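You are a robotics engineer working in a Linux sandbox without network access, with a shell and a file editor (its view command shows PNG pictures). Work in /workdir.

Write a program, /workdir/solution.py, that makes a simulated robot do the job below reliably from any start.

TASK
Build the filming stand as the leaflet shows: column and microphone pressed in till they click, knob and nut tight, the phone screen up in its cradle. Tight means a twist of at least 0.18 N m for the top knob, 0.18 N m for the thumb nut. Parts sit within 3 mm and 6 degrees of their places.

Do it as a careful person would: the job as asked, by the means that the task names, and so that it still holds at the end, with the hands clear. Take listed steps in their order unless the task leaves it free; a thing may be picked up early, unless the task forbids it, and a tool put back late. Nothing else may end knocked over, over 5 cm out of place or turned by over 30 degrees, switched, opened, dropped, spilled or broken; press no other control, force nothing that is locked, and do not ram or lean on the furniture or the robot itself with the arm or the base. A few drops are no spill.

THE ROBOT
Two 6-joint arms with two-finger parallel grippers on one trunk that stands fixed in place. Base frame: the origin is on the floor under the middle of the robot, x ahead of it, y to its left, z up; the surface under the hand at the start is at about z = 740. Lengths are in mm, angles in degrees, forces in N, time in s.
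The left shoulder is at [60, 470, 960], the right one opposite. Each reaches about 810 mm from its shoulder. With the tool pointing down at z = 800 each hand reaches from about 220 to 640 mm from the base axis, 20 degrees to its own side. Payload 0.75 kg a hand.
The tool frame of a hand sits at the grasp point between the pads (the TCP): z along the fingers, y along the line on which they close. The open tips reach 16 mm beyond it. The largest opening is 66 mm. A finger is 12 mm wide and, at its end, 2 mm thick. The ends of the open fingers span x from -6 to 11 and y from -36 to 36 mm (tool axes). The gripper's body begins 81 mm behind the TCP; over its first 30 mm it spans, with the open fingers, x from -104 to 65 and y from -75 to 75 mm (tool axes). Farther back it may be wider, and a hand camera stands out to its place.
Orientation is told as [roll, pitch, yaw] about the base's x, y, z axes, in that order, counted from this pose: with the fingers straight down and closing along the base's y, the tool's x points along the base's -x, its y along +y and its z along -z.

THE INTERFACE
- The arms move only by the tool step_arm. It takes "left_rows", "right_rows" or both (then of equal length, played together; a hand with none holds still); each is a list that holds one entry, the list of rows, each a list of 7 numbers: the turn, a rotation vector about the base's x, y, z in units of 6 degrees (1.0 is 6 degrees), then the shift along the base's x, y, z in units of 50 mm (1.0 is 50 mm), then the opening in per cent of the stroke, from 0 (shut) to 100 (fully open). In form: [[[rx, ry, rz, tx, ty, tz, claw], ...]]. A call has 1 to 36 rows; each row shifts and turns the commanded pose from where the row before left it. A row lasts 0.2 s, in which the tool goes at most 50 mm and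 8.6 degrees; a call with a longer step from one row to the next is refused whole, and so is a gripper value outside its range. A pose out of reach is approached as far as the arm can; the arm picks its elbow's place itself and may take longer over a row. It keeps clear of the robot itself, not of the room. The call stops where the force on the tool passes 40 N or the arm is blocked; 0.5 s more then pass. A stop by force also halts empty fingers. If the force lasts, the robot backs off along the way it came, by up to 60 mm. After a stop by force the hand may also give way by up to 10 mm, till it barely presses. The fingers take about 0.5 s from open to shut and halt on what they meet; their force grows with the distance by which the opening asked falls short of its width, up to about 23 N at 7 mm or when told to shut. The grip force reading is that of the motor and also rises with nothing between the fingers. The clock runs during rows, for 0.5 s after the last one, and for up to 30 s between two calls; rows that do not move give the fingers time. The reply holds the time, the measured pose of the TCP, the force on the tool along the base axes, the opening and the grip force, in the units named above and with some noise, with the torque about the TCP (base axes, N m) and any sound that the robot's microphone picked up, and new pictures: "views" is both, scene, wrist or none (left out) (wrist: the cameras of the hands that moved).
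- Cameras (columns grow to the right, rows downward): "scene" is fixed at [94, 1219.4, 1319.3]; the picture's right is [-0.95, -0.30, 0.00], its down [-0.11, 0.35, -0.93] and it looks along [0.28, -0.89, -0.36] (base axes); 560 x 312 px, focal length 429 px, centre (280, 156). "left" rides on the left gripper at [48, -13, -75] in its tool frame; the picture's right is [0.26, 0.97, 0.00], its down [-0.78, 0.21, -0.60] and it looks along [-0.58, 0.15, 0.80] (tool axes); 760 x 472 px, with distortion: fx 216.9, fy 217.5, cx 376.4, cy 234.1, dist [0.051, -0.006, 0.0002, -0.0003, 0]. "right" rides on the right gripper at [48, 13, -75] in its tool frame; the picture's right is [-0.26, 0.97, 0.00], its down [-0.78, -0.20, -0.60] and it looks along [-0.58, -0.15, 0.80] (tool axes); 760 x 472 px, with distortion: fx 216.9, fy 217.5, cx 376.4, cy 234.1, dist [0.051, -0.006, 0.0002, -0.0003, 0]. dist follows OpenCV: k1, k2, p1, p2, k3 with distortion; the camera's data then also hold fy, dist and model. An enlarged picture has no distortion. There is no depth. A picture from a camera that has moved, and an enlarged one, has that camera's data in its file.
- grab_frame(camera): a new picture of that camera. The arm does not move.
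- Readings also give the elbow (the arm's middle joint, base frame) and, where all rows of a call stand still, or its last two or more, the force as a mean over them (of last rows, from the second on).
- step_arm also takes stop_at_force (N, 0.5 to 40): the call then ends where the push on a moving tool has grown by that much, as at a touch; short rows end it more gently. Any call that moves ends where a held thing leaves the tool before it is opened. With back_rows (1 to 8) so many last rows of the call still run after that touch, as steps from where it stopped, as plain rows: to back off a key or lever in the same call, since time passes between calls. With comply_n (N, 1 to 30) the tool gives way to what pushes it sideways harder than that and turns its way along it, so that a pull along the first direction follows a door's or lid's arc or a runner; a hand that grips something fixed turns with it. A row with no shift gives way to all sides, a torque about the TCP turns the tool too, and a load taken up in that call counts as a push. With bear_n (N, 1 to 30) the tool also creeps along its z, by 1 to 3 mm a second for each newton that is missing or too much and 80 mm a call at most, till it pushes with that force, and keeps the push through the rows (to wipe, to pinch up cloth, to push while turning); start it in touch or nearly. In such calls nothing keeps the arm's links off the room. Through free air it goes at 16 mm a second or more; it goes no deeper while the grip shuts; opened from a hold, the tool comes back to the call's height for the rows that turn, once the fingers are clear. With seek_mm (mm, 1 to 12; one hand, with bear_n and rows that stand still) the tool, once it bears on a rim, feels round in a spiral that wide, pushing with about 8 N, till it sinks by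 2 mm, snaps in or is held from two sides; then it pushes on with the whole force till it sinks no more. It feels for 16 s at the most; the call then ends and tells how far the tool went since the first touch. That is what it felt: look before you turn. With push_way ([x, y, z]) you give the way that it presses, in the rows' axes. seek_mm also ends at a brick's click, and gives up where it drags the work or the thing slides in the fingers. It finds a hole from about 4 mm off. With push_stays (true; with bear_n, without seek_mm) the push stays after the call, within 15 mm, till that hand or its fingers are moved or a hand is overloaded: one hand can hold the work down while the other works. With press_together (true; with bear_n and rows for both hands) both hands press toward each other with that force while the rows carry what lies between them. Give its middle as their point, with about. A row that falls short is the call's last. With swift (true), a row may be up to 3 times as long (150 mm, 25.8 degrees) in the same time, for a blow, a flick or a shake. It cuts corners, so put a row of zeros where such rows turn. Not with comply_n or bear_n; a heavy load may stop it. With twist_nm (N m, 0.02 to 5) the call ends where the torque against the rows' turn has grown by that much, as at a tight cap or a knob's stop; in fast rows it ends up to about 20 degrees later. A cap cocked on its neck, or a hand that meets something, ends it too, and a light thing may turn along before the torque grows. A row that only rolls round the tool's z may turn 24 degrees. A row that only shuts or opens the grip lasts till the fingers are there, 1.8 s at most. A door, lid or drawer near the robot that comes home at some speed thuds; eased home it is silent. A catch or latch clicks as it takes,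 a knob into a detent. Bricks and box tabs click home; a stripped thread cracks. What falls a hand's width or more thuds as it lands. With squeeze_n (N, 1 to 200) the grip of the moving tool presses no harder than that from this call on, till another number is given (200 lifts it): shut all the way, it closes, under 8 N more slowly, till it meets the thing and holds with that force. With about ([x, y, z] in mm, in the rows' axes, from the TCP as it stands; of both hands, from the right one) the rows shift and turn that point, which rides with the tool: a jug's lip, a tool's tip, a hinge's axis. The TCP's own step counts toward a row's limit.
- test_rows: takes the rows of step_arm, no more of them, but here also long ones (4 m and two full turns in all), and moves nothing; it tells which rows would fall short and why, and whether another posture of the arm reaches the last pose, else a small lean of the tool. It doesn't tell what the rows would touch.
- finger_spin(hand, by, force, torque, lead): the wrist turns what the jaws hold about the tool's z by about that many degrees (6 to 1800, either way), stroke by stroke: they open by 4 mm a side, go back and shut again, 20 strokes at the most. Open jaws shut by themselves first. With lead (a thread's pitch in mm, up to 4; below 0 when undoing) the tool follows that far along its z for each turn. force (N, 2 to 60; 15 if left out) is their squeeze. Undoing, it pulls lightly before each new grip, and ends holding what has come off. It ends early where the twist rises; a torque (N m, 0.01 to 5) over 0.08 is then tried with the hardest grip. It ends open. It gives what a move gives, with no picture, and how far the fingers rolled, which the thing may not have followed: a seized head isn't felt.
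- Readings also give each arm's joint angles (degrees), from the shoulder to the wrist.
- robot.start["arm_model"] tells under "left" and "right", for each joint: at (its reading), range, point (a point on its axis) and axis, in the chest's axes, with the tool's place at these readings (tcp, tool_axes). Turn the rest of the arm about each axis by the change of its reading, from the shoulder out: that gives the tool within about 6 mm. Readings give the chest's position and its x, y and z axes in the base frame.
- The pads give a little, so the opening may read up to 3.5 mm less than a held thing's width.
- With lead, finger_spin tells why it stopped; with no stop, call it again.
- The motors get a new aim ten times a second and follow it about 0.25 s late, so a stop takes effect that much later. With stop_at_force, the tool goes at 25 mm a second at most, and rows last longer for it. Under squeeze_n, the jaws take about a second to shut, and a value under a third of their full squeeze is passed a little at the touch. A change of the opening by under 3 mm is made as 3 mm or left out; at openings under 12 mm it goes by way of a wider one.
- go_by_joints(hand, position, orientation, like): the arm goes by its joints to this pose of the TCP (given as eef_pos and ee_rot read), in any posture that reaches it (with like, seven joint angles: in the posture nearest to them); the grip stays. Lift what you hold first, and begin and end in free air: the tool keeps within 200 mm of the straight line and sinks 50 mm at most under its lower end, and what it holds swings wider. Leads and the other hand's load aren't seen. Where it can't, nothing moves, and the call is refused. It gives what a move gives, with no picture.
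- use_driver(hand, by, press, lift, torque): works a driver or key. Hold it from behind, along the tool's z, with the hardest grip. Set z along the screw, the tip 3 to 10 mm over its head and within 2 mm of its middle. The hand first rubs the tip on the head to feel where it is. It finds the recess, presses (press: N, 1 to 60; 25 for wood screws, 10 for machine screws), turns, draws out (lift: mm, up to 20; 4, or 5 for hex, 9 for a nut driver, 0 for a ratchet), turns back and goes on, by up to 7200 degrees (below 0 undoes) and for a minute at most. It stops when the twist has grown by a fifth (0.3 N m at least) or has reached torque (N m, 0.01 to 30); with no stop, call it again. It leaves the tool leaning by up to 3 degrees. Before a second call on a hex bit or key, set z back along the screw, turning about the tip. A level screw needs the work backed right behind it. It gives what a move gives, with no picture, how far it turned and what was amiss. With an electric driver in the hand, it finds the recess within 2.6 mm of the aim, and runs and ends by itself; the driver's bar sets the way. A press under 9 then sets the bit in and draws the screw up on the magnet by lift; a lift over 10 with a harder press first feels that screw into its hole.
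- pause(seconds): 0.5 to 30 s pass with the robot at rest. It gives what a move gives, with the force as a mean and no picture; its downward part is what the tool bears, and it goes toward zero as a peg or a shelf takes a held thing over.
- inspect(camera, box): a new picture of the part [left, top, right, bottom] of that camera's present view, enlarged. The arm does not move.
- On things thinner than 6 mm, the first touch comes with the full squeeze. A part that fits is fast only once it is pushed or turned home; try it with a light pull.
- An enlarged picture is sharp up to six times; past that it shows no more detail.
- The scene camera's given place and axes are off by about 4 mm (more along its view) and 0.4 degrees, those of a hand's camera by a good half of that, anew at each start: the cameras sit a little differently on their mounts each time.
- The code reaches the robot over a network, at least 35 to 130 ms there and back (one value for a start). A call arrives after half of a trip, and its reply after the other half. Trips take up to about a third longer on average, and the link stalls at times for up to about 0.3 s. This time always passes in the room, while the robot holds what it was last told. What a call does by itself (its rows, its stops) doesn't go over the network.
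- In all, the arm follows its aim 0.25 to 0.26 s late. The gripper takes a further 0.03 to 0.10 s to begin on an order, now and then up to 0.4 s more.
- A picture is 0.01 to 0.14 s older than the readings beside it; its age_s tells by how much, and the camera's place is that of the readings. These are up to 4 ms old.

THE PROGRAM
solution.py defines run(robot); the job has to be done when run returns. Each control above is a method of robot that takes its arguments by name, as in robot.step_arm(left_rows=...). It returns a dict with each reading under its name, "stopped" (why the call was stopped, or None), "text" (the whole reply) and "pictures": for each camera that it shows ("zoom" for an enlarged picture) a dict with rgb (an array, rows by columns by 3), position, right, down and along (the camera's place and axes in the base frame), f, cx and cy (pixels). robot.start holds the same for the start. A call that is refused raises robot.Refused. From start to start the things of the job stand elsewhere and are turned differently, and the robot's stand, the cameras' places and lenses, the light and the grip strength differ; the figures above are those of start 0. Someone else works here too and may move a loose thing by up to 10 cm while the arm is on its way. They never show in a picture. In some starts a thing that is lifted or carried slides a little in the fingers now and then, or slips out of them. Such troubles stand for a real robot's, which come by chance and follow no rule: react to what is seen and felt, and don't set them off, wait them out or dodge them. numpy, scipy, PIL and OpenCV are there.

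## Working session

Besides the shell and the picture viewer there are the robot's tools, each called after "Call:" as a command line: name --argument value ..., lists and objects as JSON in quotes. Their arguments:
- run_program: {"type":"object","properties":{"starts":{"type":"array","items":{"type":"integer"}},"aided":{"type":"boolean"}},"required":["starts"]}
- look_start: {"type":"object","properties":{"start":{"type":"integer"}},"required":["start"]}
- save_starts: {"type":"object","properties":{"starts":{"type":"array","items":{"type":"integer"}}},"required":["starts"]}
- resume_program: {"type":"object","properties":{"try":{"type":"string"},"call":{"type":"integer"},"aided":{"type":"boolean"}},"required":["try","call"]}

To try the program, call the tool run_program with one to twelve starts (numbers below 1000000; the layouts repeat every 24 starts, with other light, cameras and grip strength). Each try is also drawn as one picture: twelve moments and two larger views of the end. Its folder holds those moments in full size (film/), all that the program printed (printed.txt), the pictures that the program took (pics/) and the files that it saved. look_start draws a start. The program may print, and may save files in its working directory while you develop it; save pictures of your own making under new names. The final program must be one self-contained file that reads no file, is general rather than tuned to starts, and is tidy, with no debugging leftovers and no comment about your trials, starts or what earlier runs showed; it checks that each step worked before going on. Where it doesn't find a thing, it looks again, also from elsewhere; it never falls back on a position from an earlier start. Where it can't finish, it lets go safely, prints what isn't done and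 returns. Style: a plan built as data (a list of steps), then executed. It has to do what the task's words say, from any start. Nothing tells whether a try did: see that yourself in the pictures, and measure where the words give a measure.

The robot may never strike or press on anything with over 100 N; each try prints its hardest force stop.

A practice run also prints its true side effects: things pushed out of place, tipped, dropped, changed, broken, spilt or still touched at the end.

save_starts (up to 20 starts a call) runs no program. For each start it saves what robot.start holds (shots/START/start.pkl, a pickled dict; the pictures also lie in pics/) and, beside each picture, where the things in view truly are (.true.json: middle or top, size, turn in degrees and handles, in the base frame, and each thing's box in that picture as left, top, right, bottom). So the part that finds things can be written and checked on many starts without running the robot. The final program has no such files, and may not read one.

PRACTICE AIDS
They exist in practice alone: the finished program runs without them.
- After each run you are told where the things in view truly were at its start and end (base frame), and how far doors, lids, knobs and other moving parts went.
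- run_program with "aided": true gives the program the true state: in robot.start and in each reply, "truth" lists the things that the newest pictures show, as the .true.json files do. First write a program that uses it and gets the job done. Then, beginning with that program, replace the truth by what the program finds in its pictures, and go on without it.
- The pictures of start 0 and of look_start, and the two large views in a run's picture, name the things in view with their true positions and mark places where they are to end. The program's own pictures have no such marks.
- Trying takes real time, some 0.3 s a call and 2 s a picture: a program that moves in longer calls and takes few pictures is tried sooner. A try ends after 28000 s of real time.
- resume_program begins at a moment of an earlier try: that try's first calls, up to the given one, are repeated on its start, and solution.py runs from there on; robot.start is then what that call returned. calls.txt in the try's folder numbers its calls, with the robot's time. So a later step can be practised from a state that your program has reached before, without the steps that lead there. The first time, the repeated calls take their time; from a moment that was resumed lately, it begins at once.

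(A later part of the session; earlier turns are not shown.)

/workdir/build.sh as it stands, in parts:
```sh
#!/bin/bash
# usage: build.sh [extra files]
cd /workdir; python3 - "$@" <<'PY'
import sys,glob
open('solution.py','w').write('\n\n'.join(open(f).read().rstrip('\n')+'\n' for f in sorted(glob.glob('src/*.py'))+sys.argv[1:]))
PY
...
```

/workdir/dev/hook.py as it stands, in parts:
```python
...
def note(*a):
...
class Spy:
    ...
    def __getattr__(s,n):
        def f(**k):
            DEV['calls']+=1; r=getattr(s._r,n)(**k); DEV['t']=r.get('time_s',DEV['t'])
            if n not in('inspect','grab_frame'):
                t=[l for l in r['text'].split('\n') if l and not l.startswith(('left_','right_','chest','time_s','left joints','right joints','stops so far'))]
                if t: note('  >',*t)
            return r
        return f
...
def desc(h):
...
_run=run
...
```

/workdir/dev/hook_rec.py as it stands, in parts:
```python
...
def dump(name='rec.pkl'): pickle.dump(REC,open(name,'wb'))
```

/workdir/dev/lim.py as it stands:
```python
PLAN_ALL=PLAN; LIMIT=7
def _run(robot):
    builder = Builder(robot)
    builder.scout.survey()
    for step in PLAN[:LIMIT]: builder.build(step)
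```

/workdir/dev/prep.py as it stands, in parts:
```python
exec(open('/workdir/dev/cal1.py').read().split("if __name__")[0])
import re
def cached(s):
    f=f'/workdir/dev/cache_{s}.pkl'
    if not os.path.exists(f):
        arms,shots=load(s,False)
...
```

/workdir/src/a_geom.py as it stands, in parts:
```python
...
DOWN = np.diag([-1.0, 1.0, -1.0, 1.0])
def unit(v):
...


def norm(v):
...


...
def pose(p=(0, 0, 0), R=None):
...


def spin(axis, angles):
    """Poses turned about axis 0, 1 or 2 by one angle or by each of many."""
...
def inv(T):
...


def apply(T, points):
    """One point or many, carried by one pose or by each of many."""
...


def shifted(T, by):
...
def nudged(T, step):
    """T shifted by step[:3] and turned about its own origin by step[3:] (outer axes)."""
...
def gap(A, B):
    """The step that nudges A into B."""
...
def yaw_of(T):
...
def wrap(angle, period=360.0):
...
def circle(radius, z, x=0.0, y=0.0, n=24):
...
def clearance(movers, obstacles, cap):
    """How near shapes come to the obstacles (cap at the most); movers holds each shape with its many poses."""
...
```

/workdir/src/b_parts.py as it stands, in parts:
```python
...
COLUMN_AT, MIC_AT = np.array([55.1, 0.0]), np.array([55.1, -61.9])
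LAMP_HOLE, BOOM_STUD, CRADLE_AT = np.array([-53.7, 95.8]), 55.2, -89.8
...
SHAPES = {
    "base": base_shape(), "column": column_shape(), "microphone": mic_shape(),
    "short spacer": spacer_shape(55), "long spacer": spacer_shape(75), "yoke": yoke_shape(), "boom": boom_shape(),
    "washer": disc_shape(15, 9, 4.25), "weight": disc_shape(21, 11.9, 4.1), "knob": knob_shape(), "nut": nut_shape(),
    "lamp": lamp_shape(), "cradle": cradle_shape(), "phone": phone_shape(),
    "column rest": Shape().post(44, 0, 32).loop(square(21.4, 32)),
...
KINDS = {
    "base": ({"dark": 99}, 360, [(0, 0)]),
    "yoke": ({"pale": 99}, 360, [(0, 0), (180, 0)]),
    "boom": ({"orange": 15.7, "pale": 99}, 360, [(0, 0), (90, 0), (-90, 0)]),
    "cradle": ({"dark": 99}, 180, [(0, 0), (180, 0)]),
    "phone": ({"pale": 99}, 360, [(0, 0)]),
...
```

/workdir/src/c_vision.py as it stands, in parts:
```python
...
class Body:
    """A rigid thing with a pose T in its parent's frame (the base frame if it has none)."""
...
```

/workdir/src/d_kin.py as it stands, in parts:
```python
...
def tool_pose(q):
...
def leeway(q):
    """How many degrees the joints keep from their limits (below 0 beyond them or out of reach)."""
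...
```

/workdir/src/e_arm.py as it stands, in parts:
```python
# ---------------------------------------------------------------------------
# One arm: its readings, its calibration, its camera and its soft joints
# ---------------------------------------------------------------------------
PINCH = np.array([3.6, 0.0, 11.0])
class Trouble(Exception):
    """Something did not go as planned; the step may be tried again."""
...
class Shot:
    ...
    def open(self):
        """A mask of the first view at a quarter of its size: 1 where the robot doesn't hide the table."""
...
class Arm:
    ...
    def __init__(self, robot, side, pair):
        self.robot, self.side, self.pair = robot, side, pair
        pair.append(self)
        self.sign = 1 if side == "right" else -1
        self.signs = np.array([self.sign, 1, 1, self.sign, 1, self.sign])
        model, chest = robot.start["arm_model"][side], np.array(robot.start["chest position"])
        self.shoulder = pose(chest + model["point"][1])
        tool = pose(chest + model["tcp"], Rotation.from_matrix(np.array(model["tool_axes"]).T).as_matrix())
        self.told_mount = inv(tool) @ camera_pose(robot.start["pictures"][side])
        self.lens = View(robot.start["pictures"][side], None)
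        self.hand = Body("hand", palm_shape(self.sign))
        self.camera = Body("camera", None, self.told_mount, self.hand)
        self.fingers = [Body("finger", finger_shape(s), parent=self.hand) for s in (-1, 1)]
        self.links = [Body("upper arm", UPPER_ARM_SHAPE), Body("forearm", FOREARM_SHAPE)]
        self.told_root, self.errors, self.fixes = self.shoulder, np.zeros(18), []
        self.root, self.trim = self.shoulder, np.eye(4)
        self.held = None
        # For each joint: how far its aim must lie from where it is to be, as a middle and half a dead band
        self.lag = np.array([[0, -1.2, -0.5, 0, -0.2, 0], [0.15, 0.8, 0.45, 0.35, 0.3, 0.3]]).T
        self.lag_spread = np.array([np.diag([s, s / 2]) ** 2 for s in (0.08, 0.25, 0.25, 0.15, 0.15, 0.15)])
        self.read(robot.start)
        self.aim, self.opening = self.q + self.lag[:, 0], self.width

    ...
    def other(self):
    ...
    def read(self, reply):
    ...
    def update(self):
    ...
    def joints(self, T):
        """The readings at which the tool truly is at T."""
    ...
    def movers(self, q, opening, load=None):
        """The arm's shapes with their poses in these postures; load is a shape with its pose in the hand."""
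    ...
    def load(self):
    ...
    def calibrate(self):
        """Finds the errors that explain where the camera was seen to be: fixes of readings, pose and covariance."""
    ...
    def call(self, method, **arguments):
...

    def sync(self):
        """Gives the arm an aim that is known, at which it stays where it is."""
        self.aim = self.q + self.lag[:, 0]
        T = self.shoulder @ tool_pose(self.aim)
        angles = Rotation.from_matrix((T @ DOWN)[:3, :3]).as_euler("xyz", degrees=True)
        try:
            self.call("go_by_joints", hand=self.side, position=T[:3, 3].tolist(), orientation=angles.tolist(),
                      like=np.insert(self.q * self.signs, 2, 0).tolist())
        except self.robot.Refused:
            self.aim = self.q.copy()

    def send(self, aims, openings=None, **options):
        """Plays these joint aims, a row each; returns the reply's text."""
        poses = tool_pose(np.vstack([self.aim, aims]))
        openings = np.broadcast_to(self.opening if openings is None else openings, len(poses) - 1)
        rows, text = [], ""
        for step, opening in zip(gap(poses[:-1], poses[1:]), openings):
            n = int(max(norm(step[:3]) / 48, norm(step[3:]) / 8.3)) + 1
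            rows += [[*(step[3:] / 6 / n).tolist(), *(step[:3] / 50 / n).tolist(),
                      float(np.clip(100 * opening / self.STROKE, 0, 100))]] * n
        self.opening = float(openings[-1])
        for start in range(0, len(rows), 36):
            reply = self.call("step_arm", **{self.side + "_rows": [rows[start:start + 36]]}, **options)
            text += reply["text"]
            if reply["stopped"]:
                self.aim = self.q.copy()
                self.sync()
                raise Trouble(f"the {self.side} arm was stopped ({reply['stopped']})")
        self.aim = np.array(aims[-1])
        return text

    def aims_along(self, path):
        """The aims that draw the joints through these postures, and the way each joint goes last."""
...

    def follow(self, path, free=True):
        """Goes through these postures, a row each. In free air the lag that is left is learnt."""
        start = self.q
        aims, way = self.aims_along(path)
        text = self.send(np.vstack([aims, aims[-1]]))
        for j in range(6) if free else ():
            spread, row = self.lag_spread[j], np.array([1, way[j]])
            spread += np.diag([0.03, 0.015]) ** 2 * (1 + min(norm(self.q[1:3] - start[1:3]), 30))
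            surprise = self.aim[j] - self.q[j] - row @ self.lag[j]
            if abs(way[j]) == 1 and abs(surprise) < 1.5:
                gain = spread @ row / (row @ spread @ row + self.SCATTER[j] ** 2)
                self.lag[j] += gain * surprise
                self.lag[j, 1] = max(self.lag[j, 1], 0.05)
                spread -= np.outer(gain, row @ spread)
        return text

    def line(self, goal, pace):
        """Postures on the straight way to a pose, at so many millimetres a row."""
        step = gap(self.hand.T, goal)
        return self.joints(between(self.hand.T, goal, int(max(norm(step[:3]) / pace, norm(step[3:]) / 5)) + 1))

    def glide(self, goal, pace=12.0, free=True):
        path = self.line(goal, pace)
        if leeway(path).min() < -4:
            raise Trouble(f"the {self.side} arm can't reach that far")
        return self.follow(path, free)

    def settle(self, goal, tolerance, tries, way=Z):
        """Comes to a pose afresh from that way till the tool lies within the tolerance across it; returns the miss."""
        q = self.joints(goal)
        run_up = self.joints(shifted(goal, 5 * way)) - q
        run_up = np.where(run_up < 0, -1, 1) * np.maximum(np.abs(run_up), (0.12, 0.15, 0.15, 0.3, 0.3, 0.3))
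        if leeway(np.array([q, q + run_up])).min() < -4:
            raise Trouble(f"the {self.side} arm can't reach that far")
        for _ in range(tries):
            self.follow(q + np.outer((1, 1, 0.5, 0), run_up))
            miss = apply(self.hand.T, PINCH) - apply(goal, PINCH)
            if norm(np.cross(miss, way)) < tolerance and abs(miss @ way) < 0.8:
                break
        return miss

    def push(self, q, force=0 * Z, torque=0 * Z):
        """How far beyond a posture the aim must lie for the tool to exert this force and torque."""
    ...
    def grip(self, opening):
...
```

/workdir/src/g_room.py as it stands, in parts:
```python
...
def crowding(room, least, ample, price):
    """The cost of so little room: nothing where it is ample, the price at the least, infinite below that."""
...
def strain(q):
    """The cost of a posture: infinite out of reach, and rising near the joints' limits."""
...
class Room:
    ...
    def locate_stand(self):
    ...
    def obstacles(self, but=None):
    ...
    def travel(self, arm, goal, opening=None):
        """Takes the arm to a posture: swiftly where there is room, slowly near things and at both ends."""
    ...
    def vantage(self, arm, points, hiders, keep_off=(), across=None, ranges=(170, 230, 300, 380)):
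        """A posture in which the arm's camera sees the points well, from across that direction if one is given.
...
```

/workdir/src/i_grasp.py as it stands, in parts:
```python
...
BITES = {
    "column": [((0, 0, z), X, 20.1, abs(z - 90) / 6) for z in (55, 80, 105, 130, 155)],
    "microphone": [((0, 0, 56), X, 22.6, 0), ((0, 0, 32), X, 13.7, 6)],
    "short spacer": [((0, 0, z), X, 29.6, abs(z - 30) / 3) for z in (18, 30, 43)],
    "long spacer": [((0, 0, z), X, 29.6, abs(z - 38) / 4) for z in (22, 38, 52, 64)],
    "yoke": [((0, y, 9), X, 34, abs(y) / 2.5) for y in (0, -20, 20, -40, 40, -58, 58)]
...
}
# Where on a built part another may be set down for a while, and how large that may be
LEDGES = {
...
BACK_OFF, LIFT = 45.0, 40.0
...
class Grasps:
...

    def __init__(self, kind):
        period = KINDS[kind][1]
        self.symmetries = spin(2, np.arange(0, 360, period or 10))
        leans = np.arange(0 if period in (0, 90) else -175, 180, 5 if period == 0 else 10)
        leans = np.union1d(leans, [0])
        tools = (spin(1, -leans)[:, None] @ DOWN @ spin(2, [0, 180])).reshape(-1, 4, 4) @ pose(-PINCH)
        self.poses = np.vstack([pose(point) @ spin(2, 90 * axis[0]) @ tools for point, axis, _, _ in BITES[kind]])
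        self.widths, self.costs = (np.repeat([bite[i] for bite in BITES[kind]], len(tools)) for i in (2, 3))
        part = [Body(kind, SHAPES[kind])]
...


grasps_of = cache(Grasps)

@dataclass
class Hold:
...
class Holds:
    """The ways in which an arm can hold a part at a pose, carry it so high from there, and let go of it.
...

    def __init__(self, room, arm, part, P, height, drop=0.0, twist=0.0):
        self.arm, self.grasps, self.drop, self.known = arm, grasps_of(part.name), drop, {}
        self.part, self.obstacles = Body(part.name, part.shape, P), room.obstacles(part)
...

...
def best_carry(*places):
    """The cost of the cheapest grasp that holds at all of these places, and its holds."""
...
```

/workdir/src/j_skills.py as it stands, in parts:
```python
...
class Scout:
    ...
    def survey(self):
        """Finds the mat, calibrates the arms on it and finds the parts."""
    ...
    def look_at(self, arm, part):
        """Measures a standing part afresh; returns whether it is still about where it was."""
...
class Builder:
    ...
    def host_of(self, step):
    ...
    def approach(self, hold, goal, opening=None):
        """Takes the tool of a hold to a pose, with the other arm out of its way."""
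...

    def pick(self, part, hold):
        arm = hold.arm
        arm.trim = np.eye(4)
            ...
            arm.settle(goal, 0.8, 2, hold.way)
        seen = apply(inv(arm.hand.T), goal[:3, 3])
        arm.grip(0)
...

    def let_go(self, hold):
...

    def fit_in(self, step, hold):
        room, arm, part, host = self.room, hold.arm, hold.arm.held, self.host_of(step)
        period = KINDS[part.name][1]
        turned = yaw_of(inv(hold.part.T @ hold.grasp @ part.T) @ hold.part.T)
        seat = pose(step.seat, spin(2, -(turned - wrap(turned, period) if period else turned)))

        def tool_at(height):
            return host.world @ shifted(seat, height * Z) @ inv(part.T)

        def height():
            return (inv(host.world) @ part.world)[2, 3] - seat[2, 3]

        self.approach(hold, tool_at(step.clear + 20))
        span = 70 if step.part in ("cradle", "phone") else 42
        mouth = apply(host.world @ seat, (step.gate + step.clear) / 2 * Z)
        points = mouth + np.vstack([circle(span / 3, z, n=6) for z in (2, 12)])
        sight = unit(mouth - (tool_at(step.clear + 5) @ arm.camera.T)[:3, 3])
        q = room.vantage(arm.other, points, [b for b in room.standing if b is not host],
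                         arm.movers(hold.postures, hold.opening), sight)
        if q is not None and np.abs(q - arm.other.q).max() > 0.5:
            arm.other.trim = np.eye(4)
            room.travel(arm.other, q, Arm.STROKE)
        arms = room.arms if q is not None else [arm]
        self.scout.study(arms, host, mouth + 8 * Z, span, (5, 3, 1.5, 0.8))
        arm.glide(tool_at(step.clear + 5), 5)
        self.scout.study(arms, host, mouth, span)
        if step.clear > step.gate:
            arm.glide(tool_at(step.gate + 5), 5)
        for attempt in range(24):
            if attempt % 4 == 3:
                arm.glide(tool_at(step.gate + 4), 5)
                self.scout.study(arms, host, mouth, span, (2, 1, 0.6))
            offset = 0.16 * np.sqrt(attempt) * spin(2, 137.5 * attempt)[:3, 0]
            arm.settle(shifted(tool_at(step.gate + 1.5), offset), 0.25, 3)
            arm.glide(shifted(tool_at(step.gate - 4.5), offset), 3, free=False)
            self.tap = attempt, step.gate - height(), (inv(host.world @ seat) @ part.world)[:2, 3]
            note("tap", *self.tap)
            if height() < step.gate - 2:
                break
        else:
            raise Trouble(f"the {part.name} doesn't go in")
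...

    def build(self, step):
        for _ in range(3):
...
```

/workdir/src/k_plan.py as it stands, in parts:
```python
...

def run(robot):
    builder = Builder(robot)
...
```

View /workdir/start0/pics/000_scene.png

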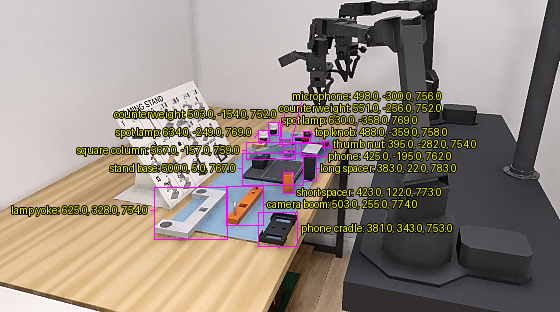

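```bash
cd /workdir && python3 - <<'EOF'
import re
s=open('src/e_arm.py').read()
old=s[s.index("    def sync(self):"):s.index("    def send(self")]
new='''    def ease(self, aim):
        """Takes the joints smoothly to an aim nearby; the aim is then known exactly."""
        T = self.shoulder @ tool_pose(aim)
        angles = Rotation.from_matrix((T @ DOWN)[:3, :3]).as_euler("xyz", degrees=True)
        reply = self.call("go_by_joints", hand=self.side, position=T[:3, 3].tolist(), orientation=angles.tolist(),
                          like=np.insert(aim * self.signs, 2, 0).tolist())
        self.aim = self.q.copy() if reply["stopped"] else np.array(aim)

    def sync(self):
        """Gives the arm an aim that is known, at which it stays where it is."""
        with suppress(self.robot.Refused):
            self.ease(self.q + self.lag[:, 0])

'''
s=s.replace(old,new)
s=s.replace("        self.aim, self.opening = self.q + self.lag[:, 0], self.width","        self.aim, self.opening = self.q.copy(), self.width")
old=s[s.index("    def follow(self"):s.index("    def line(self")]
new='''    def follow(self, path, free=True, eased=False):
        """Goes through these postures, a row each, or eases to the last. In free air the lag that is left is learnt."""
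        start = self.q
        aims, way = self.aims_along(path)
        try:
            self.ease(aims[-1]) if eased else self.send(np.vstack([aims, aims[-1]]))
        except self.robot.Refused:
            self.send(np.vstack([aims, aims[-1]]))
        for j in range(6) if free else ():
            spread, row = self.lag_spread[j], np.array([1, way[j]])
            spread += np.diag([0.03, 0.015]) ** 2 * (1 + min(norm(self.q[1:3] - start[1:3]), 30))
            surprise = self.aim[j] - self.q[j] - row @ self.lag[j]
            if abs(way[j]) == 1 and abs(surprise) < 1.5:
                gain = spread @ row / (row @ spread @ row + self.SCATTER[j] ** 2)
                self.lag[j] += gain * surprise
                self.lag[j, 1] = max(self.lag[j, 1], 0.05)
                spread -= np.outer(gain, row @ spread)

'''
s=s.replace(old,new)
s=s.replace("        return self.follow(path, free)","        self.follow(path, free)")
s=s.replace("""            self.follow(q + np.outer((1, 1, 0.5, 0), run_up))
""","""            self.follow([q + run_up], free=False)
            self.follow(q + np.outer((0.5, 0), run_up), eased=True)
""")
open('src/e_arm.py','w').write(s)

s=open('src/i_grasp.py').read()
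s=s.replace('''    def __init__(self, kind):
        period = KINDS[kind][1]
''','''    def __init__(self, kind, pressing=False):
        period, bites = KINDS[kind][1], (PRESSES if pressing else BITES)[kind]
''')
s=s.replace("for point, axis, _, _ in BITES[kind]]","for point, axis, _, _ in bites]").replace("for bite in BITES[kind]]","for bite in bites]")
s=s.replace('''# Where on a built part another''','''PRESSES = {
    "column": [((0, 0, z), X, 20.1, 3 * (z - 42)) for z in (42, 44, 46)],
    "microphone": [((0, 0, z), X, 13.7, z - 24) for z in (24, 28, 32)],
}
# Where on a built part another''')
s=s.replace("def __init__(self, room, arm, part, P, height, drop=0.0, twist=0.0):\n        self.arm, self.grasps, self.drop, self.known = arm, grasps_of(part.name), drop, {}",
"def __init__(self, room, arm, part, P, height, drop=0.0, twist=0.0, grasps=None):\n        self.arm, self.grasps, self.drop, self.known = arm, grasps or grasps_of(part.name), drop, {}")
open('src/i_grasp.py','w').write(s)

s=open('src/j_skills.py').read()
i=s.index("# ---------------------------------------------------------------------------\n# Handling")
open('src/j_scout.py','w').write(s[:i].rstrip()+'\n')
open('src/l_builder.py','w').write(s[i:])
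import os; os.remove('src/j_skills.py'); os.rename('src/k_plan.py','src/m_plan.py')
EOF
cat > src/k_fitting.py <<'EOF'
# ---------------------------------------------------------------------------
# Bringing a held part into its seat
# ---------------------------------------------------------------------------
class Fitting:
    """A held part over its seat. Heights count from the seat; offsets and leans are in the host's axes."""

    def __init__(self, scout, step, host, hold):
        self.scout, self.step, self.host, self.hold = scout, step, host, hold
        self.arm, self.part, self.watchers = hold.arm, hold.arm.held, [hold.arm]
        period = KINDS[step.part][1]
        turned = yaw_of(inv(hold.grasp @ self.part.T))
        self.seat = pose(step.seat, spin(2, wrap(turned, period) - turned if period else -turned))

    def tool_at(self, height, offset=0 * Z, lean=0 * Z):
        return self.host.world @ nudged(self.seat, np.append(height * Z + offset, lean)) @ inv(self.part.T)

    @property
    def miss(self):
        return gap(self.seat, inv(self.host.world) @ self.part.world)

    @property
    def height(self):
        return self.miss[2]

    @property
    def mouth(self):
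        return apply(self.host.world @ self.seat, (self.step.gate + self.step.clear) / 2 * Z)

    def post_watcher(self):
        """Brings the other arm's camera to where it sees the seat from the side."""
        room, arm, hold = self.scout.room, self.arm, self.hold
        points = self.mouth + np.vstack([circle(self.step.span / 3, z, n=6) for z in (2, 12)])
        sight = unit(self.mouth - (self.tool_at(self.step.clear + 5) @ arm.camera.T)[:3, 3])
        q = room.vantage(arm.other, points, [body for body in room.standing if body is not self.host],
                         arm.movers(hold.postures, hold.opening), sight)
        if q is not None:
            if np.abs(q - arm.other.q).max() > 0.5:
                arm.other.trim = np.eye(4)
                room.travel(arm.other, q, Arm.STROKE)
            self.watchers = room.arms

    def study(self, radii=(3, 1.5, 0.8)):
        return self.scout.study(self.watchers, self.host, self.mouth, self.step.span, radii)

    def move(self, *stations):
        """Goes in touch through these stations (height, offset, lean), a millimetre or two a row."""
        tools = [self.arm.hand.T] + [self.tool_at(*station) for station in stations]
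        counts = [int(max(norm(step[:3]) / 2, norm(step[3:]) / 1.5)) + 1 for step in map(gap, tools, tools[1:])]
        path = self.arm.joints(np.vstack(list(map(between, tools, tools[1:], counts))))
        if leeway(path).min() < -4:
            raise Trouble(f"the {self.arm.side} arm can't reach that far")
        self.arm.follow(path, free=False)

    def bearings(self):
        """The ways in which the part may lean, the easiest first."""
        room, step = self.scout.room, self.step
        ways = spin(2, step.bearings)[:, :3, 0]
        q = self.arm.joints(np.array([self.tool_at(step.gate, 0 * Z, LEAN * np.cross(Z, way)) for way in ways]))
        space = clearance(self.arm.movers(np.nan_to_num(q), self.arm.width), room.obstacles(), 10)
        costs = np.minimum(strain(q), 30) + crowding(space, 0, 10, 20) + np.where(leeway(q) > -2, 0, np.inf)
        return [ways[i] for i in np.argsort(costs) if np.isfinite(costs[i])]

    def drop_in(self, offset):
        gate = self.step.gate
        self.arm.settle(self.tool_at(gate + 1.5, offset), 0.4, 3)
        self.move((gate - 6, offset))

    def lean_in(self, way):
        """Leans the part so that its low side dips past the rim, draws that side to the wall and rights the part."""
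        gate, girth, lean = self.step.gate, self.step.girth, LEAN * np.cross(Z, way)
        draw, dip = np.sign(girth) * way, abs(girth) * np.radians(LEAN)
        slack = np.clip(abs(girth) / 3, 1.1, 2.5)
        self.arm.settle(self.tool_at(gate + dip + 1.5, -slack * draw, lean), 0.5, 3)
        self.move((gate - 3, -slack * draw, lean))
        note("dipped", self.miss, gate)
        self.move((gate - 3, 3 * draw, lean))
        note("drawn", self.miss)
        self.move((gate - 4, 2.5 * draw), (gate - 7, 0 * Z))

    def enter(self):
        step, arm = self.step, self.arm
        ways = self.bearings()
        for attempt in range(10):
            if attempt:
                arm.glide(self.tool_at(step.gate + 6), 4, free=False)
                self.study()
            if ways and (attempt % 3 != 0 if step.chamfered else attempt % 3 != 2):
                way = ways.pop(0)
                ways.append(way)
                arm.glide(self.tool_at(step.gate + 8, 0 * Z, LEAN * np.cross(Z, way)), 4)
                self.lean_in(way)
            else:
                way = None
                self.drop_in(0.25 * np.sqrt(attempt) * spin(2, 137.5 * attempt)[:3, 0])
            note("enter", attempt, way, "sank", step.gate - self.height, self.miss)
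            if self.height < step.gate - 2.2:
                return
        raise Trouble(f"the {step.part} doesn't go in")

    def slide(self):
        """Lowers the part to where it is let go, rocking it where it sticks."""
        end, stalls = self.hold.drop, 0
        while self.height > end + 1 and stalls < 4:
            start = self.height
            level = max(start - 22, end - 4)
            self.arm.glide(self.tool_at(level), 5, free=False)
            note("slide", level, self.miss)
            if start - self.height < 3 and self.height > end + 1:
                if self.step.finish == "click" and self.height < 5:
                    return
                stalls += 1
                level = max(self.height - 5, end - 4)
                self.move(*[(level, 0 * Z, stalls * spin(2, a)[:3, 0]) for a in range(0, 360, 90)], (level,))
                note("rocked", self.miss)
EOF
python3 - <<'EOF'
s=open('/workdir/src/l_builder.py').read()
old=s[s.index("    def fit_in(self"):s.index("    def build(self")]
new='''    def fit_in(self, step, hold):
        room, arm, part = self.room, hold.arm, hold.arm.held
        fitting = Fitting(self.scout, step, self.host_of(step), hold)
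        self.approach(hold, fitting.tool_at(step.clear + 20))
        fitting.post_watcher()
        fitting.study((5, 3, 1.5, 0.8))
        arm.glide(fitting.tool_at(step.clear + 6), 5)
        fitting.study()
        if step.clear > step.gate:
            arm.glide(fitting.tool_at(step.gate + 6), 5)
        fitting.enter()
        fitting.slide()
        self.let_go(hold)
        part.parent, part.T = fitting.host, fitting.seat
        self.scout.seats[part] = fitting.seat
        room.built.append(part)
        self.scout.study(fitting.watchers, part, apply(part.world, part.shape.middle), step.span)
        note("seated", gap(fitting.seat, part.T))
        if step.finish == "click":
            self.press(part)
            self.scout.study(fitting.watchers, part, apply(part.world, 25 * Z), step.span)
            note("seated", gap(fitting.seat, part.T))

    def press(self, part):
        """Takes a part by its neck and presses it down, harder and harder, till it clicks."""
        grasps = grasps_of(part.name, True)
        options = [best_carry(Holds(self.room, arm, part, part.world, 0, grasps=grasps)) for arm in self.room.arms]
        _, (hold,) = min(options, key=lambda option: option[0])
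        note("press hold", desc(hold), apply(hold.grasp, PINCH))
        arm = hold.arm
        self.reach_for(part, hold)
        arm.grip(0)
        start, direction = arm.hand.T, np.sign(arm.push(arm.q, -Z))
        q = arm.q
        for force in range(4, 32, 3):
            q = arm.joints(shifted(start, Z * (apply(arm.hand.T, PINCH) - apply(start, PINCH))))
            aim = q + arm.lag[:, 0] + direction * arm.lag[:, 1] + arm.push(q, -force * Z)
            text = arm.send(np.linspace(arm.aim, aim, 3)[1:])
            note("press", force, apply(arm.hand.T, PINCH) - apply(start, PINCH), gap(start, arm.hand.T)[3:], arm.force, arm.width)
            if "heard" in text:
                break
        arm.send(np.linspace(arm.aim, arm.q + arm.lag[:, 0], 4)[1:])
        arm.grip(hold.opening)
        arm.glide(shifted(arm.hand.T, BACK_OFF * hold.way), 8)

'''
s=s.replace(old,new)
old=s[s.index("    def pick(self"):s.index("        seen = apply")]
new='''    def reach_for(self, part, hold):
        """Brings the open fingers round a part."""
        arm = hold.arm
        arm.trim = np.eye(4)
        self.approach(hold, shifted(part.world @ hold.grasp, BACK_OFF * hold.way), hold.opening)
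        if not self.scout.look_at(arm, part):
            raise Trouble(f"the {part.name} is not where it was")
        goal = part.world @ hold.grasp
        arm.glide(shifted(goal, 22 * hold.way), 10)
        arm.glide(shifted(goal, 8 * hold.way), 6)
        arm.glide(goal, 4)
        if norm(apply(arm.hand.T, PINCH) - apply(goal, PINCH)) > 1:
            arm.settle(goal, 0.8, 2, hold.way)

    def pick(self, part, hold):
        arm = hold.arm
        self.reach_for(part, hold)
        goal = part.world @ hold.grasp
'''
s=s.replace(old,new)
open('/workdir/src/l_builder.py','w').write(s)

s=open('/workdir/src/m_plan.py').read()
old=s[s.index("@dataclass"):s.index("def run(")]
new='''LEAN = 7.0
CORNERS, ALL_ROUND, SIDES = (45, 135, 225, 315), tuple(range(0, 360, 45)), (90, 270)


@dataclass
class Step:
    """A part goes onto a host. Coming down, it is free till clear mm over its seat and is guided from gate mm on.

    girth: half the width of the peg that it puts in (below 0: of the hole that it puts over a peg)."""
    part: str
    host: str
    seat: tuple
    gate: float
    clear: float
    girth: float
    bearings: tuple = ALL_ROUND
    chamfered: bool = True
    finish: str = "rest"
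    drop: float = 0.0
    span: float = 42.0


PLAN = [
    Step("column", "base", (*COLUMN_AT, 14), 27.6, 27.6, 14, CORNERS, False, "click"),
    Step("microphone", "base", (*MIC_AT, 15.8), 13.8, 13.8, 3, ALL_ROUND, False, "click"),
    Step("short spacer", "column", (0, 0, 33.8), 159.4, 184, -14, CORNERS, drop=45),
    Step("yoke", "column", (0, 0, 88.8), 104.4, 129, -14, CORNERS),
    Step("long spacer", "column", (0, 0, 104.8), 88.4, 113, -14, CORNERS, drop=35),
    Step("boom", "column", (0, 0, 179.8), 13.4, 38, -14, CORNERS),
    Step("washer", "column", (0, 0, 195.8), 21.9, 21.9, -4, drop=9),
    Step("knob", "column", (0, 0, 204.8), 12.9, 12.9, -4, finish="screw"),
    Step("lamp", "yoke", (LAMP_HOLE[0], -LAMP_HOLE[1], -8), 23.7, 23.7, 14.5, chamfered=False),
    Step("lamp", "yoke", (*LAMP_HOLE, -8), 23.7, 23.7, 14.5, chamfered=False),
    Step("weight", "boom", (BOOM_STUD, 0, 15.8), 40.2, 40.2, -4, drop=27),
    Step("weight", "boom", (BOOM_STUD, 0, 27.8), 28.2, 28.2, -4, drop=15),
    Step("nut", "boom", (BOOM_STUD, 0, 39.8), 16.2, 16.2, -4, finish="screw"),
    Step("cradle", "boom", (CRADLE_AT, 0, 15.8), 5.7, 5.7, -4, SIDES, span=70),
    Step("phone", "cradle", (0, 0, 7.4), 6.9, 6.9, 25, (0, 180), span=70),
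]


'''
s=s.replace(old,new)
open('/workdir/src/m_plan.py','w').write(s)

s=open('/workdir/src/k_fitting.py').read()
s=s.replace("""        self.arm.settle(self.tool_at(gate + 1.5, offset), 0.4, 3)""","""        self.arm.settle(self.tool_at(gate + 1.5 + 2.2 * (self.step.clear > gate), offset), 0.4, 3)""")
open('/workdir/src/k_fitting.py','w').write(s)

s=open('/workdir/dev/hook.py').read()
s=s.replace("""t=[l for l in r['text'].split('\\n') if l and not l.startswith(('left_','right_','chest','time_s','left joints','right joints','stops so far'))]
""","""import re
                t=[l for l in re.sub(r"(left|right) joints allow a turn about the tool's z of: \\[.*?\\]|stops so far: \\d+, the hardest at \\d+ N","",r['text']).split('\\n') if l.strip() and not l.startswith(('left_','right_','chest','time_s'))]
""")
s+='''
def save_state(b,name):
    B=b.room.things; ix=lambda x: None if x is None else B.index(x) if x in B else -1-[a.hand for a in b.room.arms].index(x)
    pickle.dump(dict(start=DEV['start'],calls=DEV['calls'],arms=[{k:getattr(a,k) for k in('told_root','errors','fixes','trim','lag','lag_spread','aim','opening')}|dict(held=ix(a.held)) for a in b.room.arms],
        things=[(x.name,x.T,ix(x.parent)) for x in B],built=[ix(x) for x in b.room.built],seats={ix(x):T for x,T in b.scout.seats.items()}),open(name,'wb'))
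def load_state(robot,path):
    d=pickle.load(open(path,'rb')); now=robot.start; robot.start=DEV['start']=d['start']; b=Builder(robot); DEV['calls']=d['calls']
    B=b.room.things=[Body(n,SHAPES[n],T) for n,T,_ in d['things']]; ob=lambda i: None if i is None else B[i] if i>=0 else b.room.arms[-1-i].hand
    for x,(_,_,p) in zip(B,d['things']): x.parent=ob(p)
    b.room.built=[B[i] for i in d['built']]; b.scout.seats={B[i]:T for i,T in d['seats'].items()}
    for a,s in zip(b.room.arms,d['arms']):
        a.__dict__.update(s); a.held=ob(s['held']); a.calibrate(); a.trim=s['trim']; a.read(now)
    b.room.locate_stand(); return b
'''
open('/workdir/dev/hook.py','w').write(s)
open('/workdir/dev/lim.py','w').write('''def _run(robot):
    DEV['start']=dict(robot.start)
    if RESUME: builder=load_state(robot,'/workdir/runs/%s/state_%d.pkl'%RESUME)
    else: builder=Builder(robot); builder.scout.survey()
    for k in range(RESUME[1] if RESUME else 0,LIMIT):
        save_state(builder,'state_%d.pkl'%k); note('STATE',k)
        if k not in SKIP: builder.build(PLAN[k])
    save_state(builder,'state_%d.pkl'%LIMIT); note('STATE',LIMIT)
''')
open('/workdir/dv.sh','w').write('''#!/bin/bash
# usage: dv.sh LIMIT [RUN K] [skip list]
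cd /workdir; if [ -n "$2" ] && [ "$2" != - ]; then R="('$2',$3)"; else R=None; fi
echo "LIMIT=$1; RESUME=$R; SKIP=[$4]" > dev/cfg.py; ./build.sh dev/hook.py dev/cfg.py dev/lim.py $5
''')
EOF
chmod +x dv.sh; ./dv.sh 7
```

```text
2102 solution.py
```

Call:
run_program --starts '[4,0,5]'

```text
start 4: the program ran to its end; ended at 179 s after 94 calls; force stops 1, the hardest at 44 N; side effects: rig column is still touched; picture: runs/019_start4/film.png
truly, at the start (base frame, mm): short spacer middle [334.0, 139.0, 773.0], turned 156.0 degrees; long spacer middle [443.0, 343.0, 783.0], turned -41.0 degrees; lamp yoke middle [585.0, 303.0, 754.0], turned 57.0 degrees; spot lamp middle [584.0, -289.0, 769.0], turned 24.0 degrees; spot lamp middle [534.0, -433.0, 769.0], turned 117.0 degrees; camera boom middle [453.0, 205.0, 774.0], turned 0.0 degrees; thick washer middle [514.0, -342.0, 750.0], turned -3.0 degrees; counterweight middle [518.0, -203.0, 752.0], turned 8.0 degrees; counterweight middle [512.0, -290.0, 752.0], turned -93.0 degrees; phone cradle middle [331.0, 285.0, 753.0], turned 104.0 degrees; phone middle [375.0, -245.0, 762.0], turned -90.0 degrees; square column middle [598.0, -371.0, 758.0], turned -36.0 degrees; top knob middle [452.0, -377.0, 758.0], turned -141.0 degrees; thumb nut middle [448.0, -208.0, 754.0], turned -92.0 degrees; microphone middle [281.0, -398.0, 750.0], turned 18.0 degrees; stand base middle [450.0, -45.0, 767.0], turned -90.0 degrees
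truly, at the end (base frame, mm): short spacer middle [334.0, 139.0, 773.0], turned 156.0 degrees; long spacer middle [443.0, 343.0, 783.0], turned -41.0 degrees; lamp yoke middle [585.0, 303.0, 754.0], turned 57.0 degrees; spot lamp middle [584.0, -289.0, 769.0], turned 24.0 degrees; spot lamp middle [534.0, -433.0, 769.0], turned 117.0 degrees; camera boom middle [453.0, 205.0, 774.0], turned 0.0 degrees; counterweight middle [518.0, -203.0, 752.0], turned 8.0 degrees; phone cradle middle [331.0, 285.0, 753.0], turned 104.0 degrees; phone middle [375.0, -245.0, 762.0], turned -90.0 degrees; square column middle [503.0, -47.0, 870.0], turned -91.0 degrees; top knob middle [452.0, -377.0, 758.0], turned -141.0 degrees; thumb nut middle [448.0, -208.0, 754.0], turned -92.0 degrees; microphone middle [281.0, -398.0, 750.0], turned 18.0 degrees; stand base middle [450.0, -45.0, 767.0], turned -90.0 degrees; blue parts board middle [465.0, -45.0, 759.0], turned -90.0 degrees; stand leaflet middle [772.0, -62.0, 873.0], turned -91.0 degrees
ne 927, in send
    raise Trouble(f"the {self.side} arm was stopped ({reply['stopped']})")
<run_path>.Trouble: the right arm was stopped (stopped in row 2 (right hand): the force on the tool passed its limit at 44 N (the readings are from after the stop); the commanded pose is now the measured one)

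start 0: the program ran to its end; ended at 611 s after 409 calls; force stops 0; side effects: none; picture: runs/019_start0/film.png
truly, at the start (base frame, mm): short spacer middle [423.0, 122.0, 773.0], turned -163.0 degrees; long spacer middle [383.0, 22.0, 783.0], turned -8.0 degrees; lamp yoke middle [625.0, 328.0, 754.0], turned 90.0 degrees; spot lamp middle [634.0, -249.0, 769.0], turned -109.0 degrees; spot lamp middle [630.0, -358.0, 769.0], turned -91.0 degrees; camera boom middle [503.0, 255.0, 774.0], turned 0.0 degrees; thick washer middle [544.0, -369.0, 750.0], turned 93.0 degrees; counterweight middle [503.0, -154.0, 752.0], turned 10.0 degrees; counterweight middle [551.0, -256.0, 752.0], turned -65.0 degrees; phone cradle middle [381.0, 343.0, 753.0], turned 91.0 degrees; phone middle [425.0, -195.0, 762.0], turned -90.0 degrees; square column middle [567.0, -157.0, 759.0], turned -122.0 degrees; top knob middle [488.0, -359.0, 758.0], turned -180.0 degrees; thumb nut middle [395.0, -282.0, 754.0], turned 101.0 degrees; microphone middle [498.0, -300.0, 756.0], turned -12.0 degrees; stand base middle [500.0, 5.0, 767.0], turned -90.0 degrees
truly, at the end (base frame, mm): short spacer middle [556.0, 1.0, 822.0], turned -91.0 degrees; long spacer middle [556.0, 1.0, 903.0], turned -1.0 degrees; lamp yoke middle [555.0, -28.0, 858.0], turned -2.0 degrees; spot lamp middle [630.0, -358.0, 769.0], turned -91.0 degrees; camera boom middle [556.0, -20.0, 968.0], turned -1.0 degrees; thick washer middle [556.0, 1.0, 962.0], turned 67.0 degrees; counterweight middle [503.0, -154.0, 752.0], turned 10.0 degrees; counterweight middle [551.0, -256.0, 752.0], turned -65.0 degrees; phone cradle middle [381.0, 343.0, 753.0], turned 91.0 degrees; phone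 middle [425.0, -195.0, 762.0], turned -90.0 degrees; square column middle [556.0, 1.0, 869.0], turned -91.0 degrees; top knob middle [488.0, -359.0, 758.0], turned -180.0 degrees; thumb nut middle [395.0, -282.0, 754.0], turned 100.0 degrees; microphone middle [554.0, -61.0, 799.0], turned -102.0 degrees; stand base middle [501.0, 3.0, 767.0], turned -92.0 degrees; blue parts board middle [515.0, 5.0, 759.0], turned -90.0 degrees

start 5: the program ran to its end; ended at 125 s after 53 calls; force stops 0; side effects: none; picture: runs/019_start5/film.png
truly, at the start (base frame, mm): short spacer middle [374.0, 70.0, 773.0], turned 76.0 degrees; long spacer middle [366.0, -52.0, 783.0], turned -90.0 degrees; lamp yoke middle [579.0, 403.0, 754.0], turned 89.0 degrees; spot lamp middle [601.0, -178.0, 769.0], turned 124.0 degrees; spot lamp middle [533.0, -265.0, 769.0], turned -66.0 degrees; camera boom middle [503.0, 305.0, 774.0], turned 0.0 degrees; thick washer middle [637.0, -327.0, 750.0], turned 88.0 degrees; counterweight middle [525.0, -100.0, 752.0], turned -90.0 degrees; counterweight middle [525.0, -175.0, 752.0], turned -90.0 degrees; phone cradle middle [371.0, 224.0, 753.0], turned 93.0 degrees; phone middle [425.0, -145.0, 762.0], turned -90.0 degrees; square column middle [665.0, -161.0, 757.0], turned 17.0 degrees; top knob middle [384.0, -257.0, 758.0], turned 94.0 degrees; thumb nut middle [374.0, -334.0, 754.0], turned -124.0 degrees; microphone middle [476.0, -296.0, 756.0], turned -76.0 degrees; stand base middle [500.0, 55.0, 767.0], turned -90.0 degrees
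truly, at the end (base frame, mm): short spacer middle [374.0, 70.0, 773.0], turned 76.0 degrees; long spacer middle [188.0, -112.0, 61.0], turned -5.0 degrees; lamp yoke middle [579.0, 403.0, 754.0], turned 89.0 degrees; spot lamp middle [601.0, -178.0, 769.0], turned 124.0 degrees; spot lamp middle [533.0, -265.0, 769.0], turned -65.0 degrees; camera boom middle [503.0, 305.0, 774.0], turned 0.0 degrees; thick washer middle [637.0, -327.0, 750.0], turned 88.0 degrees; counterweight middle [525.0, -100.0, 752.0], turned -90.0 degrees; counterweight middle [525.0, -174.0, 752.0], turned -90.0 degrees; phone cradle middle [371.0, 224.0, 753.0], turned 93.0 degrees; phone middle [415.0, -145.0, 762.0], turned -87.0 degrees; square column middle [447.0, -30.0, 768.0], turned -90.0 degrees; top knob middle [384.0, -257.0, 758.0], turned 94.0 degrees; thumb nut middle [374.0, -334.0, 754.0], turned -124.0 degrees; microphone middle [476.0, -296.0, 756.0], turned -75.0 degrees; stand base middle [500.0, 57.0, 767.0], turned -90.0 degrees
k(part, first)
    ~~~~~~~~~^^^^^^^^^^^^^
  File "solution.py", line 1874, in pick
    self.reach_for(part, hold)
    ~~~~~~~~~~~~~~^^^^^^^^^^^^
  File "solution.py", line 1864, in reach_for
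    raise Trouble(f"the {part.name} is not where it was")
<run_path>.Trouble: the column is not where it was
```

```bash
cd /workdir; cut -c1-230 runs/019_start0/log.txt | grep -v "fit0\|settle" | head -150
```

```text
  34    57 stock_up base[-15   0  -1] yoke[ 81 323   0] boom[-12 270   0] cradl[-134  338    0] phone[ -90 -200   11] colum[ 100 -165    0] colum[110 -71  16] lamp[ 120 -254    1] lamp[ 116 -363    1] long [-132   17    0] short[-
  34    57 STATE 0
  34    57 choose ===== column [110. -71.  16.] r32u az57 c10 | r60^ az90 c6 [  0.   0. 105.] True
  42    94 grip 0 19.70
  59   120 dipped [ 2.04 -3.53 20.2   4.06 -4.57 -0.11] 27.60
  60   121 drawn [ 1.81 -2.13 20.58  5.27 -4.57 -0.66]
  61   124 enter 0 [-0.71 -0.71  0.  ] sank -5.09 [-4.24  5.87 32.69  0.46 -0.8   1.09]
  72   134 dipped [ 2.86 -0.98 31.7  -4.42 -5.37  0.05] 27.60
  73   136 drawn [-0.13 -0.82 28.12 -5.25 -5.07 -0.15]
  74   138 enter 1 [-0.71  0.71  0.  ] sank -0.10 [ 1.44 -0.27 27.7   0.08 -0.49  0.01]
  84   147 enter 2 None sank 1.61 [ 0.01  0.19 25.99  0.08 -0.15  0.17]
  95   158 dipped [ 0.38  1.49 27.28  5.21  4.78 -0.27] 27.60
  96   159 drawn [-0.07  0.01 24.18  4.86  4.71  0.21]
  97   161 enter 3 [ 0.71 -0.71  0.  ] sank 14.69 [ 0.07 -1.25 12.91 -0.25  0.12 -0.01]
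  98   163 slide -4 [ 1.17  0.32  2.8   0.3   0.1  -0.46]
  99   164 slide -4 [ 1.23  0.5   2.83  0.34  0.1  -0.32]
 101   166 grip 40.10 40.50
 104   168 seated [ 0.44 -0.    1.24  0.05  0.13 -0.38]
 104   168 press hold l60u az-2 c9 [ 0.  0. 42.]
 112   187 grip 0 19.50
 113   188 press 4 [ 0.62  0.85 -0.48] [-0.78  1.04  0.54] [-1.3  3.3 12.3] 19.50
 114   189 press 7 [ 0.17  1.3  -0.72] [-1.43  1.93  0.95] [ 6.1 -3.7 14.7] 19.50
 115   190   > heard: snap
 115   190 press 10 [-0.2   1.11 -1.97] [-2.07  2.91  1.2 ] [ 7.9 -6.2 16.9] 19.70
 117   192 grip 40.10 40.60
 120   194 seated [ 0.18 -0.08  1.42 -0.04  0.08  1.14]
 120   194 STATE 1
 120   194 choose ===== microphone [  19. -312.    5.] r20u az-35 c2 | r65^ az89 c1 [ 0.  0. 56.] True
 130   208 grip 0 19.70
 148   235 dipped [ 0.08  0.15 10.83 -4.81 -4.47 -0.17] 13.80
 149   236 drawn [ 0.29  1.31 10.2  -4.87 -5.3  -0.11]
 150   239 enter 0 [-0.71  0.71  0.  ] sank 8.12 [-0.87  0.13  5.68  0.14  0.    0.29]
 151   240 slide -4 [ 0.92  2.99  2.3   0.75 -0.05 -0.01]
 152   241 slide -4 [ 0.88  2.96  2.18  1.01  0.16 -0.26]
 154   243 grip 42.60 42.10
 157   245 seated [ 0.2  -0.02  1.36  0.11  0.11  0.  ]
 157   245 press hold r30^ az59 c0 [ 0. -0. 24.]
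 168   262 grip 0 18.10
 169   263 press 4 [-1.27 -1.73 -0.24] [-0.66  0.47  0.46] [2.3 0.1 3.7] 18.10
 170   264 press 7 [-1.26 -1.56 -0.55] [-0.72  0.29  0.55] [2.9 1.5 9.1] 18.10
 171   265 press 10 [-1.63 -1.7  -0.58] [-1.24 -0.05  0.76] [ 5.8  4.1 11.4] 18.10
 172   266 press 13 [-2.46 -2.63 -1.05] [-1.63 -0.02  1.3 ] [ 6.2  4.  14.9] 18.10
 173   267 press 16 [-2.88 -2.98 -1.13] [-1.86 -0.15  1.21] [ 5.8  4.6 17.6] 18.10
 174   268   > heard: snap
 174   268 press 19 [-2.82 -2.76 -1.46] [-2.06 -0.29  1.49] [10.2  9.2 15.6] 18.10
 176   270 grip 33.70 34.20
 179   272 seated [ 0.  0.  0. -0.  0. -0.]
 179   272 STATE 2
 179   272 choose ===== short spacer [-92. 117.   0.] l60u az-73 c15 | l60u az-1 c5 [ 0.  0. 30.] True
 189   288 grip 0 29.00
 207   318 enter 0 None sank 7.37 [ -0.07   0.52 152.03   0.13  -0.37  -0.15]
 208   320 slide 130.03 [  0.2    0.3  132.01   0.06  -0.11  -0.26]
 209   321 slide 110.01 [ -0.01  -0.08 111.98   0.01  -0.1   -0.17]
 210   323 slide 89.98 [ 0.03  0.25 92.85 -0.03 -0.06 -0.12]
 211   325 slide 70.85 [ 0.21  0.35 73.92 -0.1  -0.06 -0.13]
 212   327 slide 51.92 [ 0.48  0.47 53.56 -0.04 -0.18 -0.05]
 213   328 slide 31.56 [-0.17 -0.13 34.98  0.02  0.01 -0.08]
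 214   330 slide 12.98 [ 0.09  0.18 14.03  0.04 -0.39 -0.04]
 215   332 slide -4 [-0.11 -0.57  0.28 -0.09 -0.27 -0.3 ]
 217   334 grip 49.60 50.00
 220   336 seated [-0.15 -0.05 -0.45 -0.15 -0.34  0.17]
 220   336 STATE 3
 220   336 choose ===== yoke [ 81. 323.  -0.] l25u az-89 c6 | l25u az-105 c5 [-0.  0.  9.] False
 226   351 grip 0 33.50
 234   360 grip 54.00 54.50
 236   362 choose ===== yoke [ 34. 567.  -6.] l45u az75 c10 | l45u az-2 c1 [ 0. 40.  9.] True
 247   381 grip 0 33.30
 263   402 enter 0 None sank 7.07 [-0.41 -0.15 97.33  0.03 -0.03  0.12]
 264   404 slide 75.33 [-0.42 -0.18 77.36 -0.21  0.12  0.11]
 265   406 slide 55.36 [-0.55 -0.29 57.03 -0.24  0.07  0.06]
 266   407 slide 35.03 [-0.61 -0.44 35.1  -0.17 -0.05  0.07]
 267   409 slide 13.10 [-0.82 -0.54 14.05 -0.19  0.16 -0.02]
 268   411 slide -4 [-0.97 -0.71  1.44 -0.52  0.13  0.06]
 269   412 slide -4 [-1.48 -0.58  0.97 -0.43  0.03 -0.26]
 271   413 grip 54.00 54.30
 274   415 seated [-0.07 -0.07 -0.2  -0.24  0.17 -0.55]
 274   415 STATE 4
 274   415 choose ===== long spacer [-132.   17.   -0.] l60^ az-9 c18 | l60^ az-1 c0 [ 0.  0. 38.] True
 284   433 grip 0 30.00
 300   451 enter 0 None sank -3.09 [-0.3  -0.23 91.49 -0.54  0.7   0.2 ]
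 311   460 dipped [ 1.25  0.38 87.79 -5.28  4.93 -0.27] 88.40
 312   462 drawn [ 0.03 -1.01 83.81 -4.9   4.27  0.15]
 313   464 enter 1 [0.71 0.71 0.  ] sank 5.85 [ 0.25 -0.43 82.55 -0.12 -0.16  0.08]
 314   466 slide 60.55 [ 0.24 -0.21 60.6   0.02 -0.24 -0.1 ]
 315   467 slide 38.60 [ 1.17  0.21 36.06  0.15 -0.34  0.07]
 316   469 slide 14.06 [ 0.66 -0.17 15.43 -0.26 -0.29 -0.13]
 317   471 slide -4 [ 0.75 -0.91  0.34 -0.54 -0.39 -0.17]
 319   473 grip 49.60 49.40
 322   474 seated [-0.22 -0.28  0.21 -0.1  -0.01 -0.1 ]
 322   474 STATE 5
 322   474 choose ===== boom [-12. 270.   0.] l55u az-90 c59 | l55u az-91 c5 [20.  0.  9.] True
 332   491 grip 0 31.50
 351   523 enter 0 None sank 1.95 [ 4.44 -2.88 11.45 -1.57 -1.24 -0.08]
 362   533 dipped [ 6.14 -1.39  9.37 -6.12  3.99  0.  ] 13.40
 363   535 drawn [ 3.53 -2.62  8.09 -5.52  3.46 -0.3 ]
 364   537 enter 1 [0.71 0.71 0.  ] sank 5.57 [ 4.32 -2.34  7.83 -1.44 -1.37  0.45]
 365   538 slide -4 [ 4.18 -2.92  6.7  -1.3  -0.26  0.53]
 366   541 rocked [ 4.57 -2.44  6.77 -1.42 -1.09  0.26]
 367   542 slide -4 [ 4.22 -3.18  6.15 -0.91 -0.31  0.44]
 368   545 rocked [ 4.6  -2.68  6.04 -1.52 -1.35  0.24]
 369   547 slide -4 [ 4.5  -3.16  5.46 -0.97 -0.49  0.54]
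 370   551 rocked [ 4.86 -2.49  3.24 -0.85 -1.47  0.52]
 371   552 slide -4 [ 4.49 -3.23  3.15 -0.68 -0.66  0.56]
 372   557 rocked [ 5.48 -2.71  0.21 -0.75 -1.72  0.47]
 374   558 grip 51.60 51.70
 377   560 seated [ 0.03 -0.39  0.99  0.39 -2.76 -0.38]
 377   560 STATE 6
 377   560 choose ===== washer [  29. -374.   -0.] r55u az94 c20 | r55u az69 c14 [0. 0. 8.] True
 386   578 grip 0 27.90
 403   605 enter 0 None sank 6.36 [ 0.2  -0.3  15.54  0.14 -0.   -0.03]
 404   607 slide -4 [ 0.73 -1.43  0.45  0.1  -0.45 -0.26]
 406   608 grip 50 49.80
 409   610 seated [-0.3  -0.37  1.39  0.12 -1.79 -0.  ]
 409   610 STATE 7
 409   610 real 848.82
```

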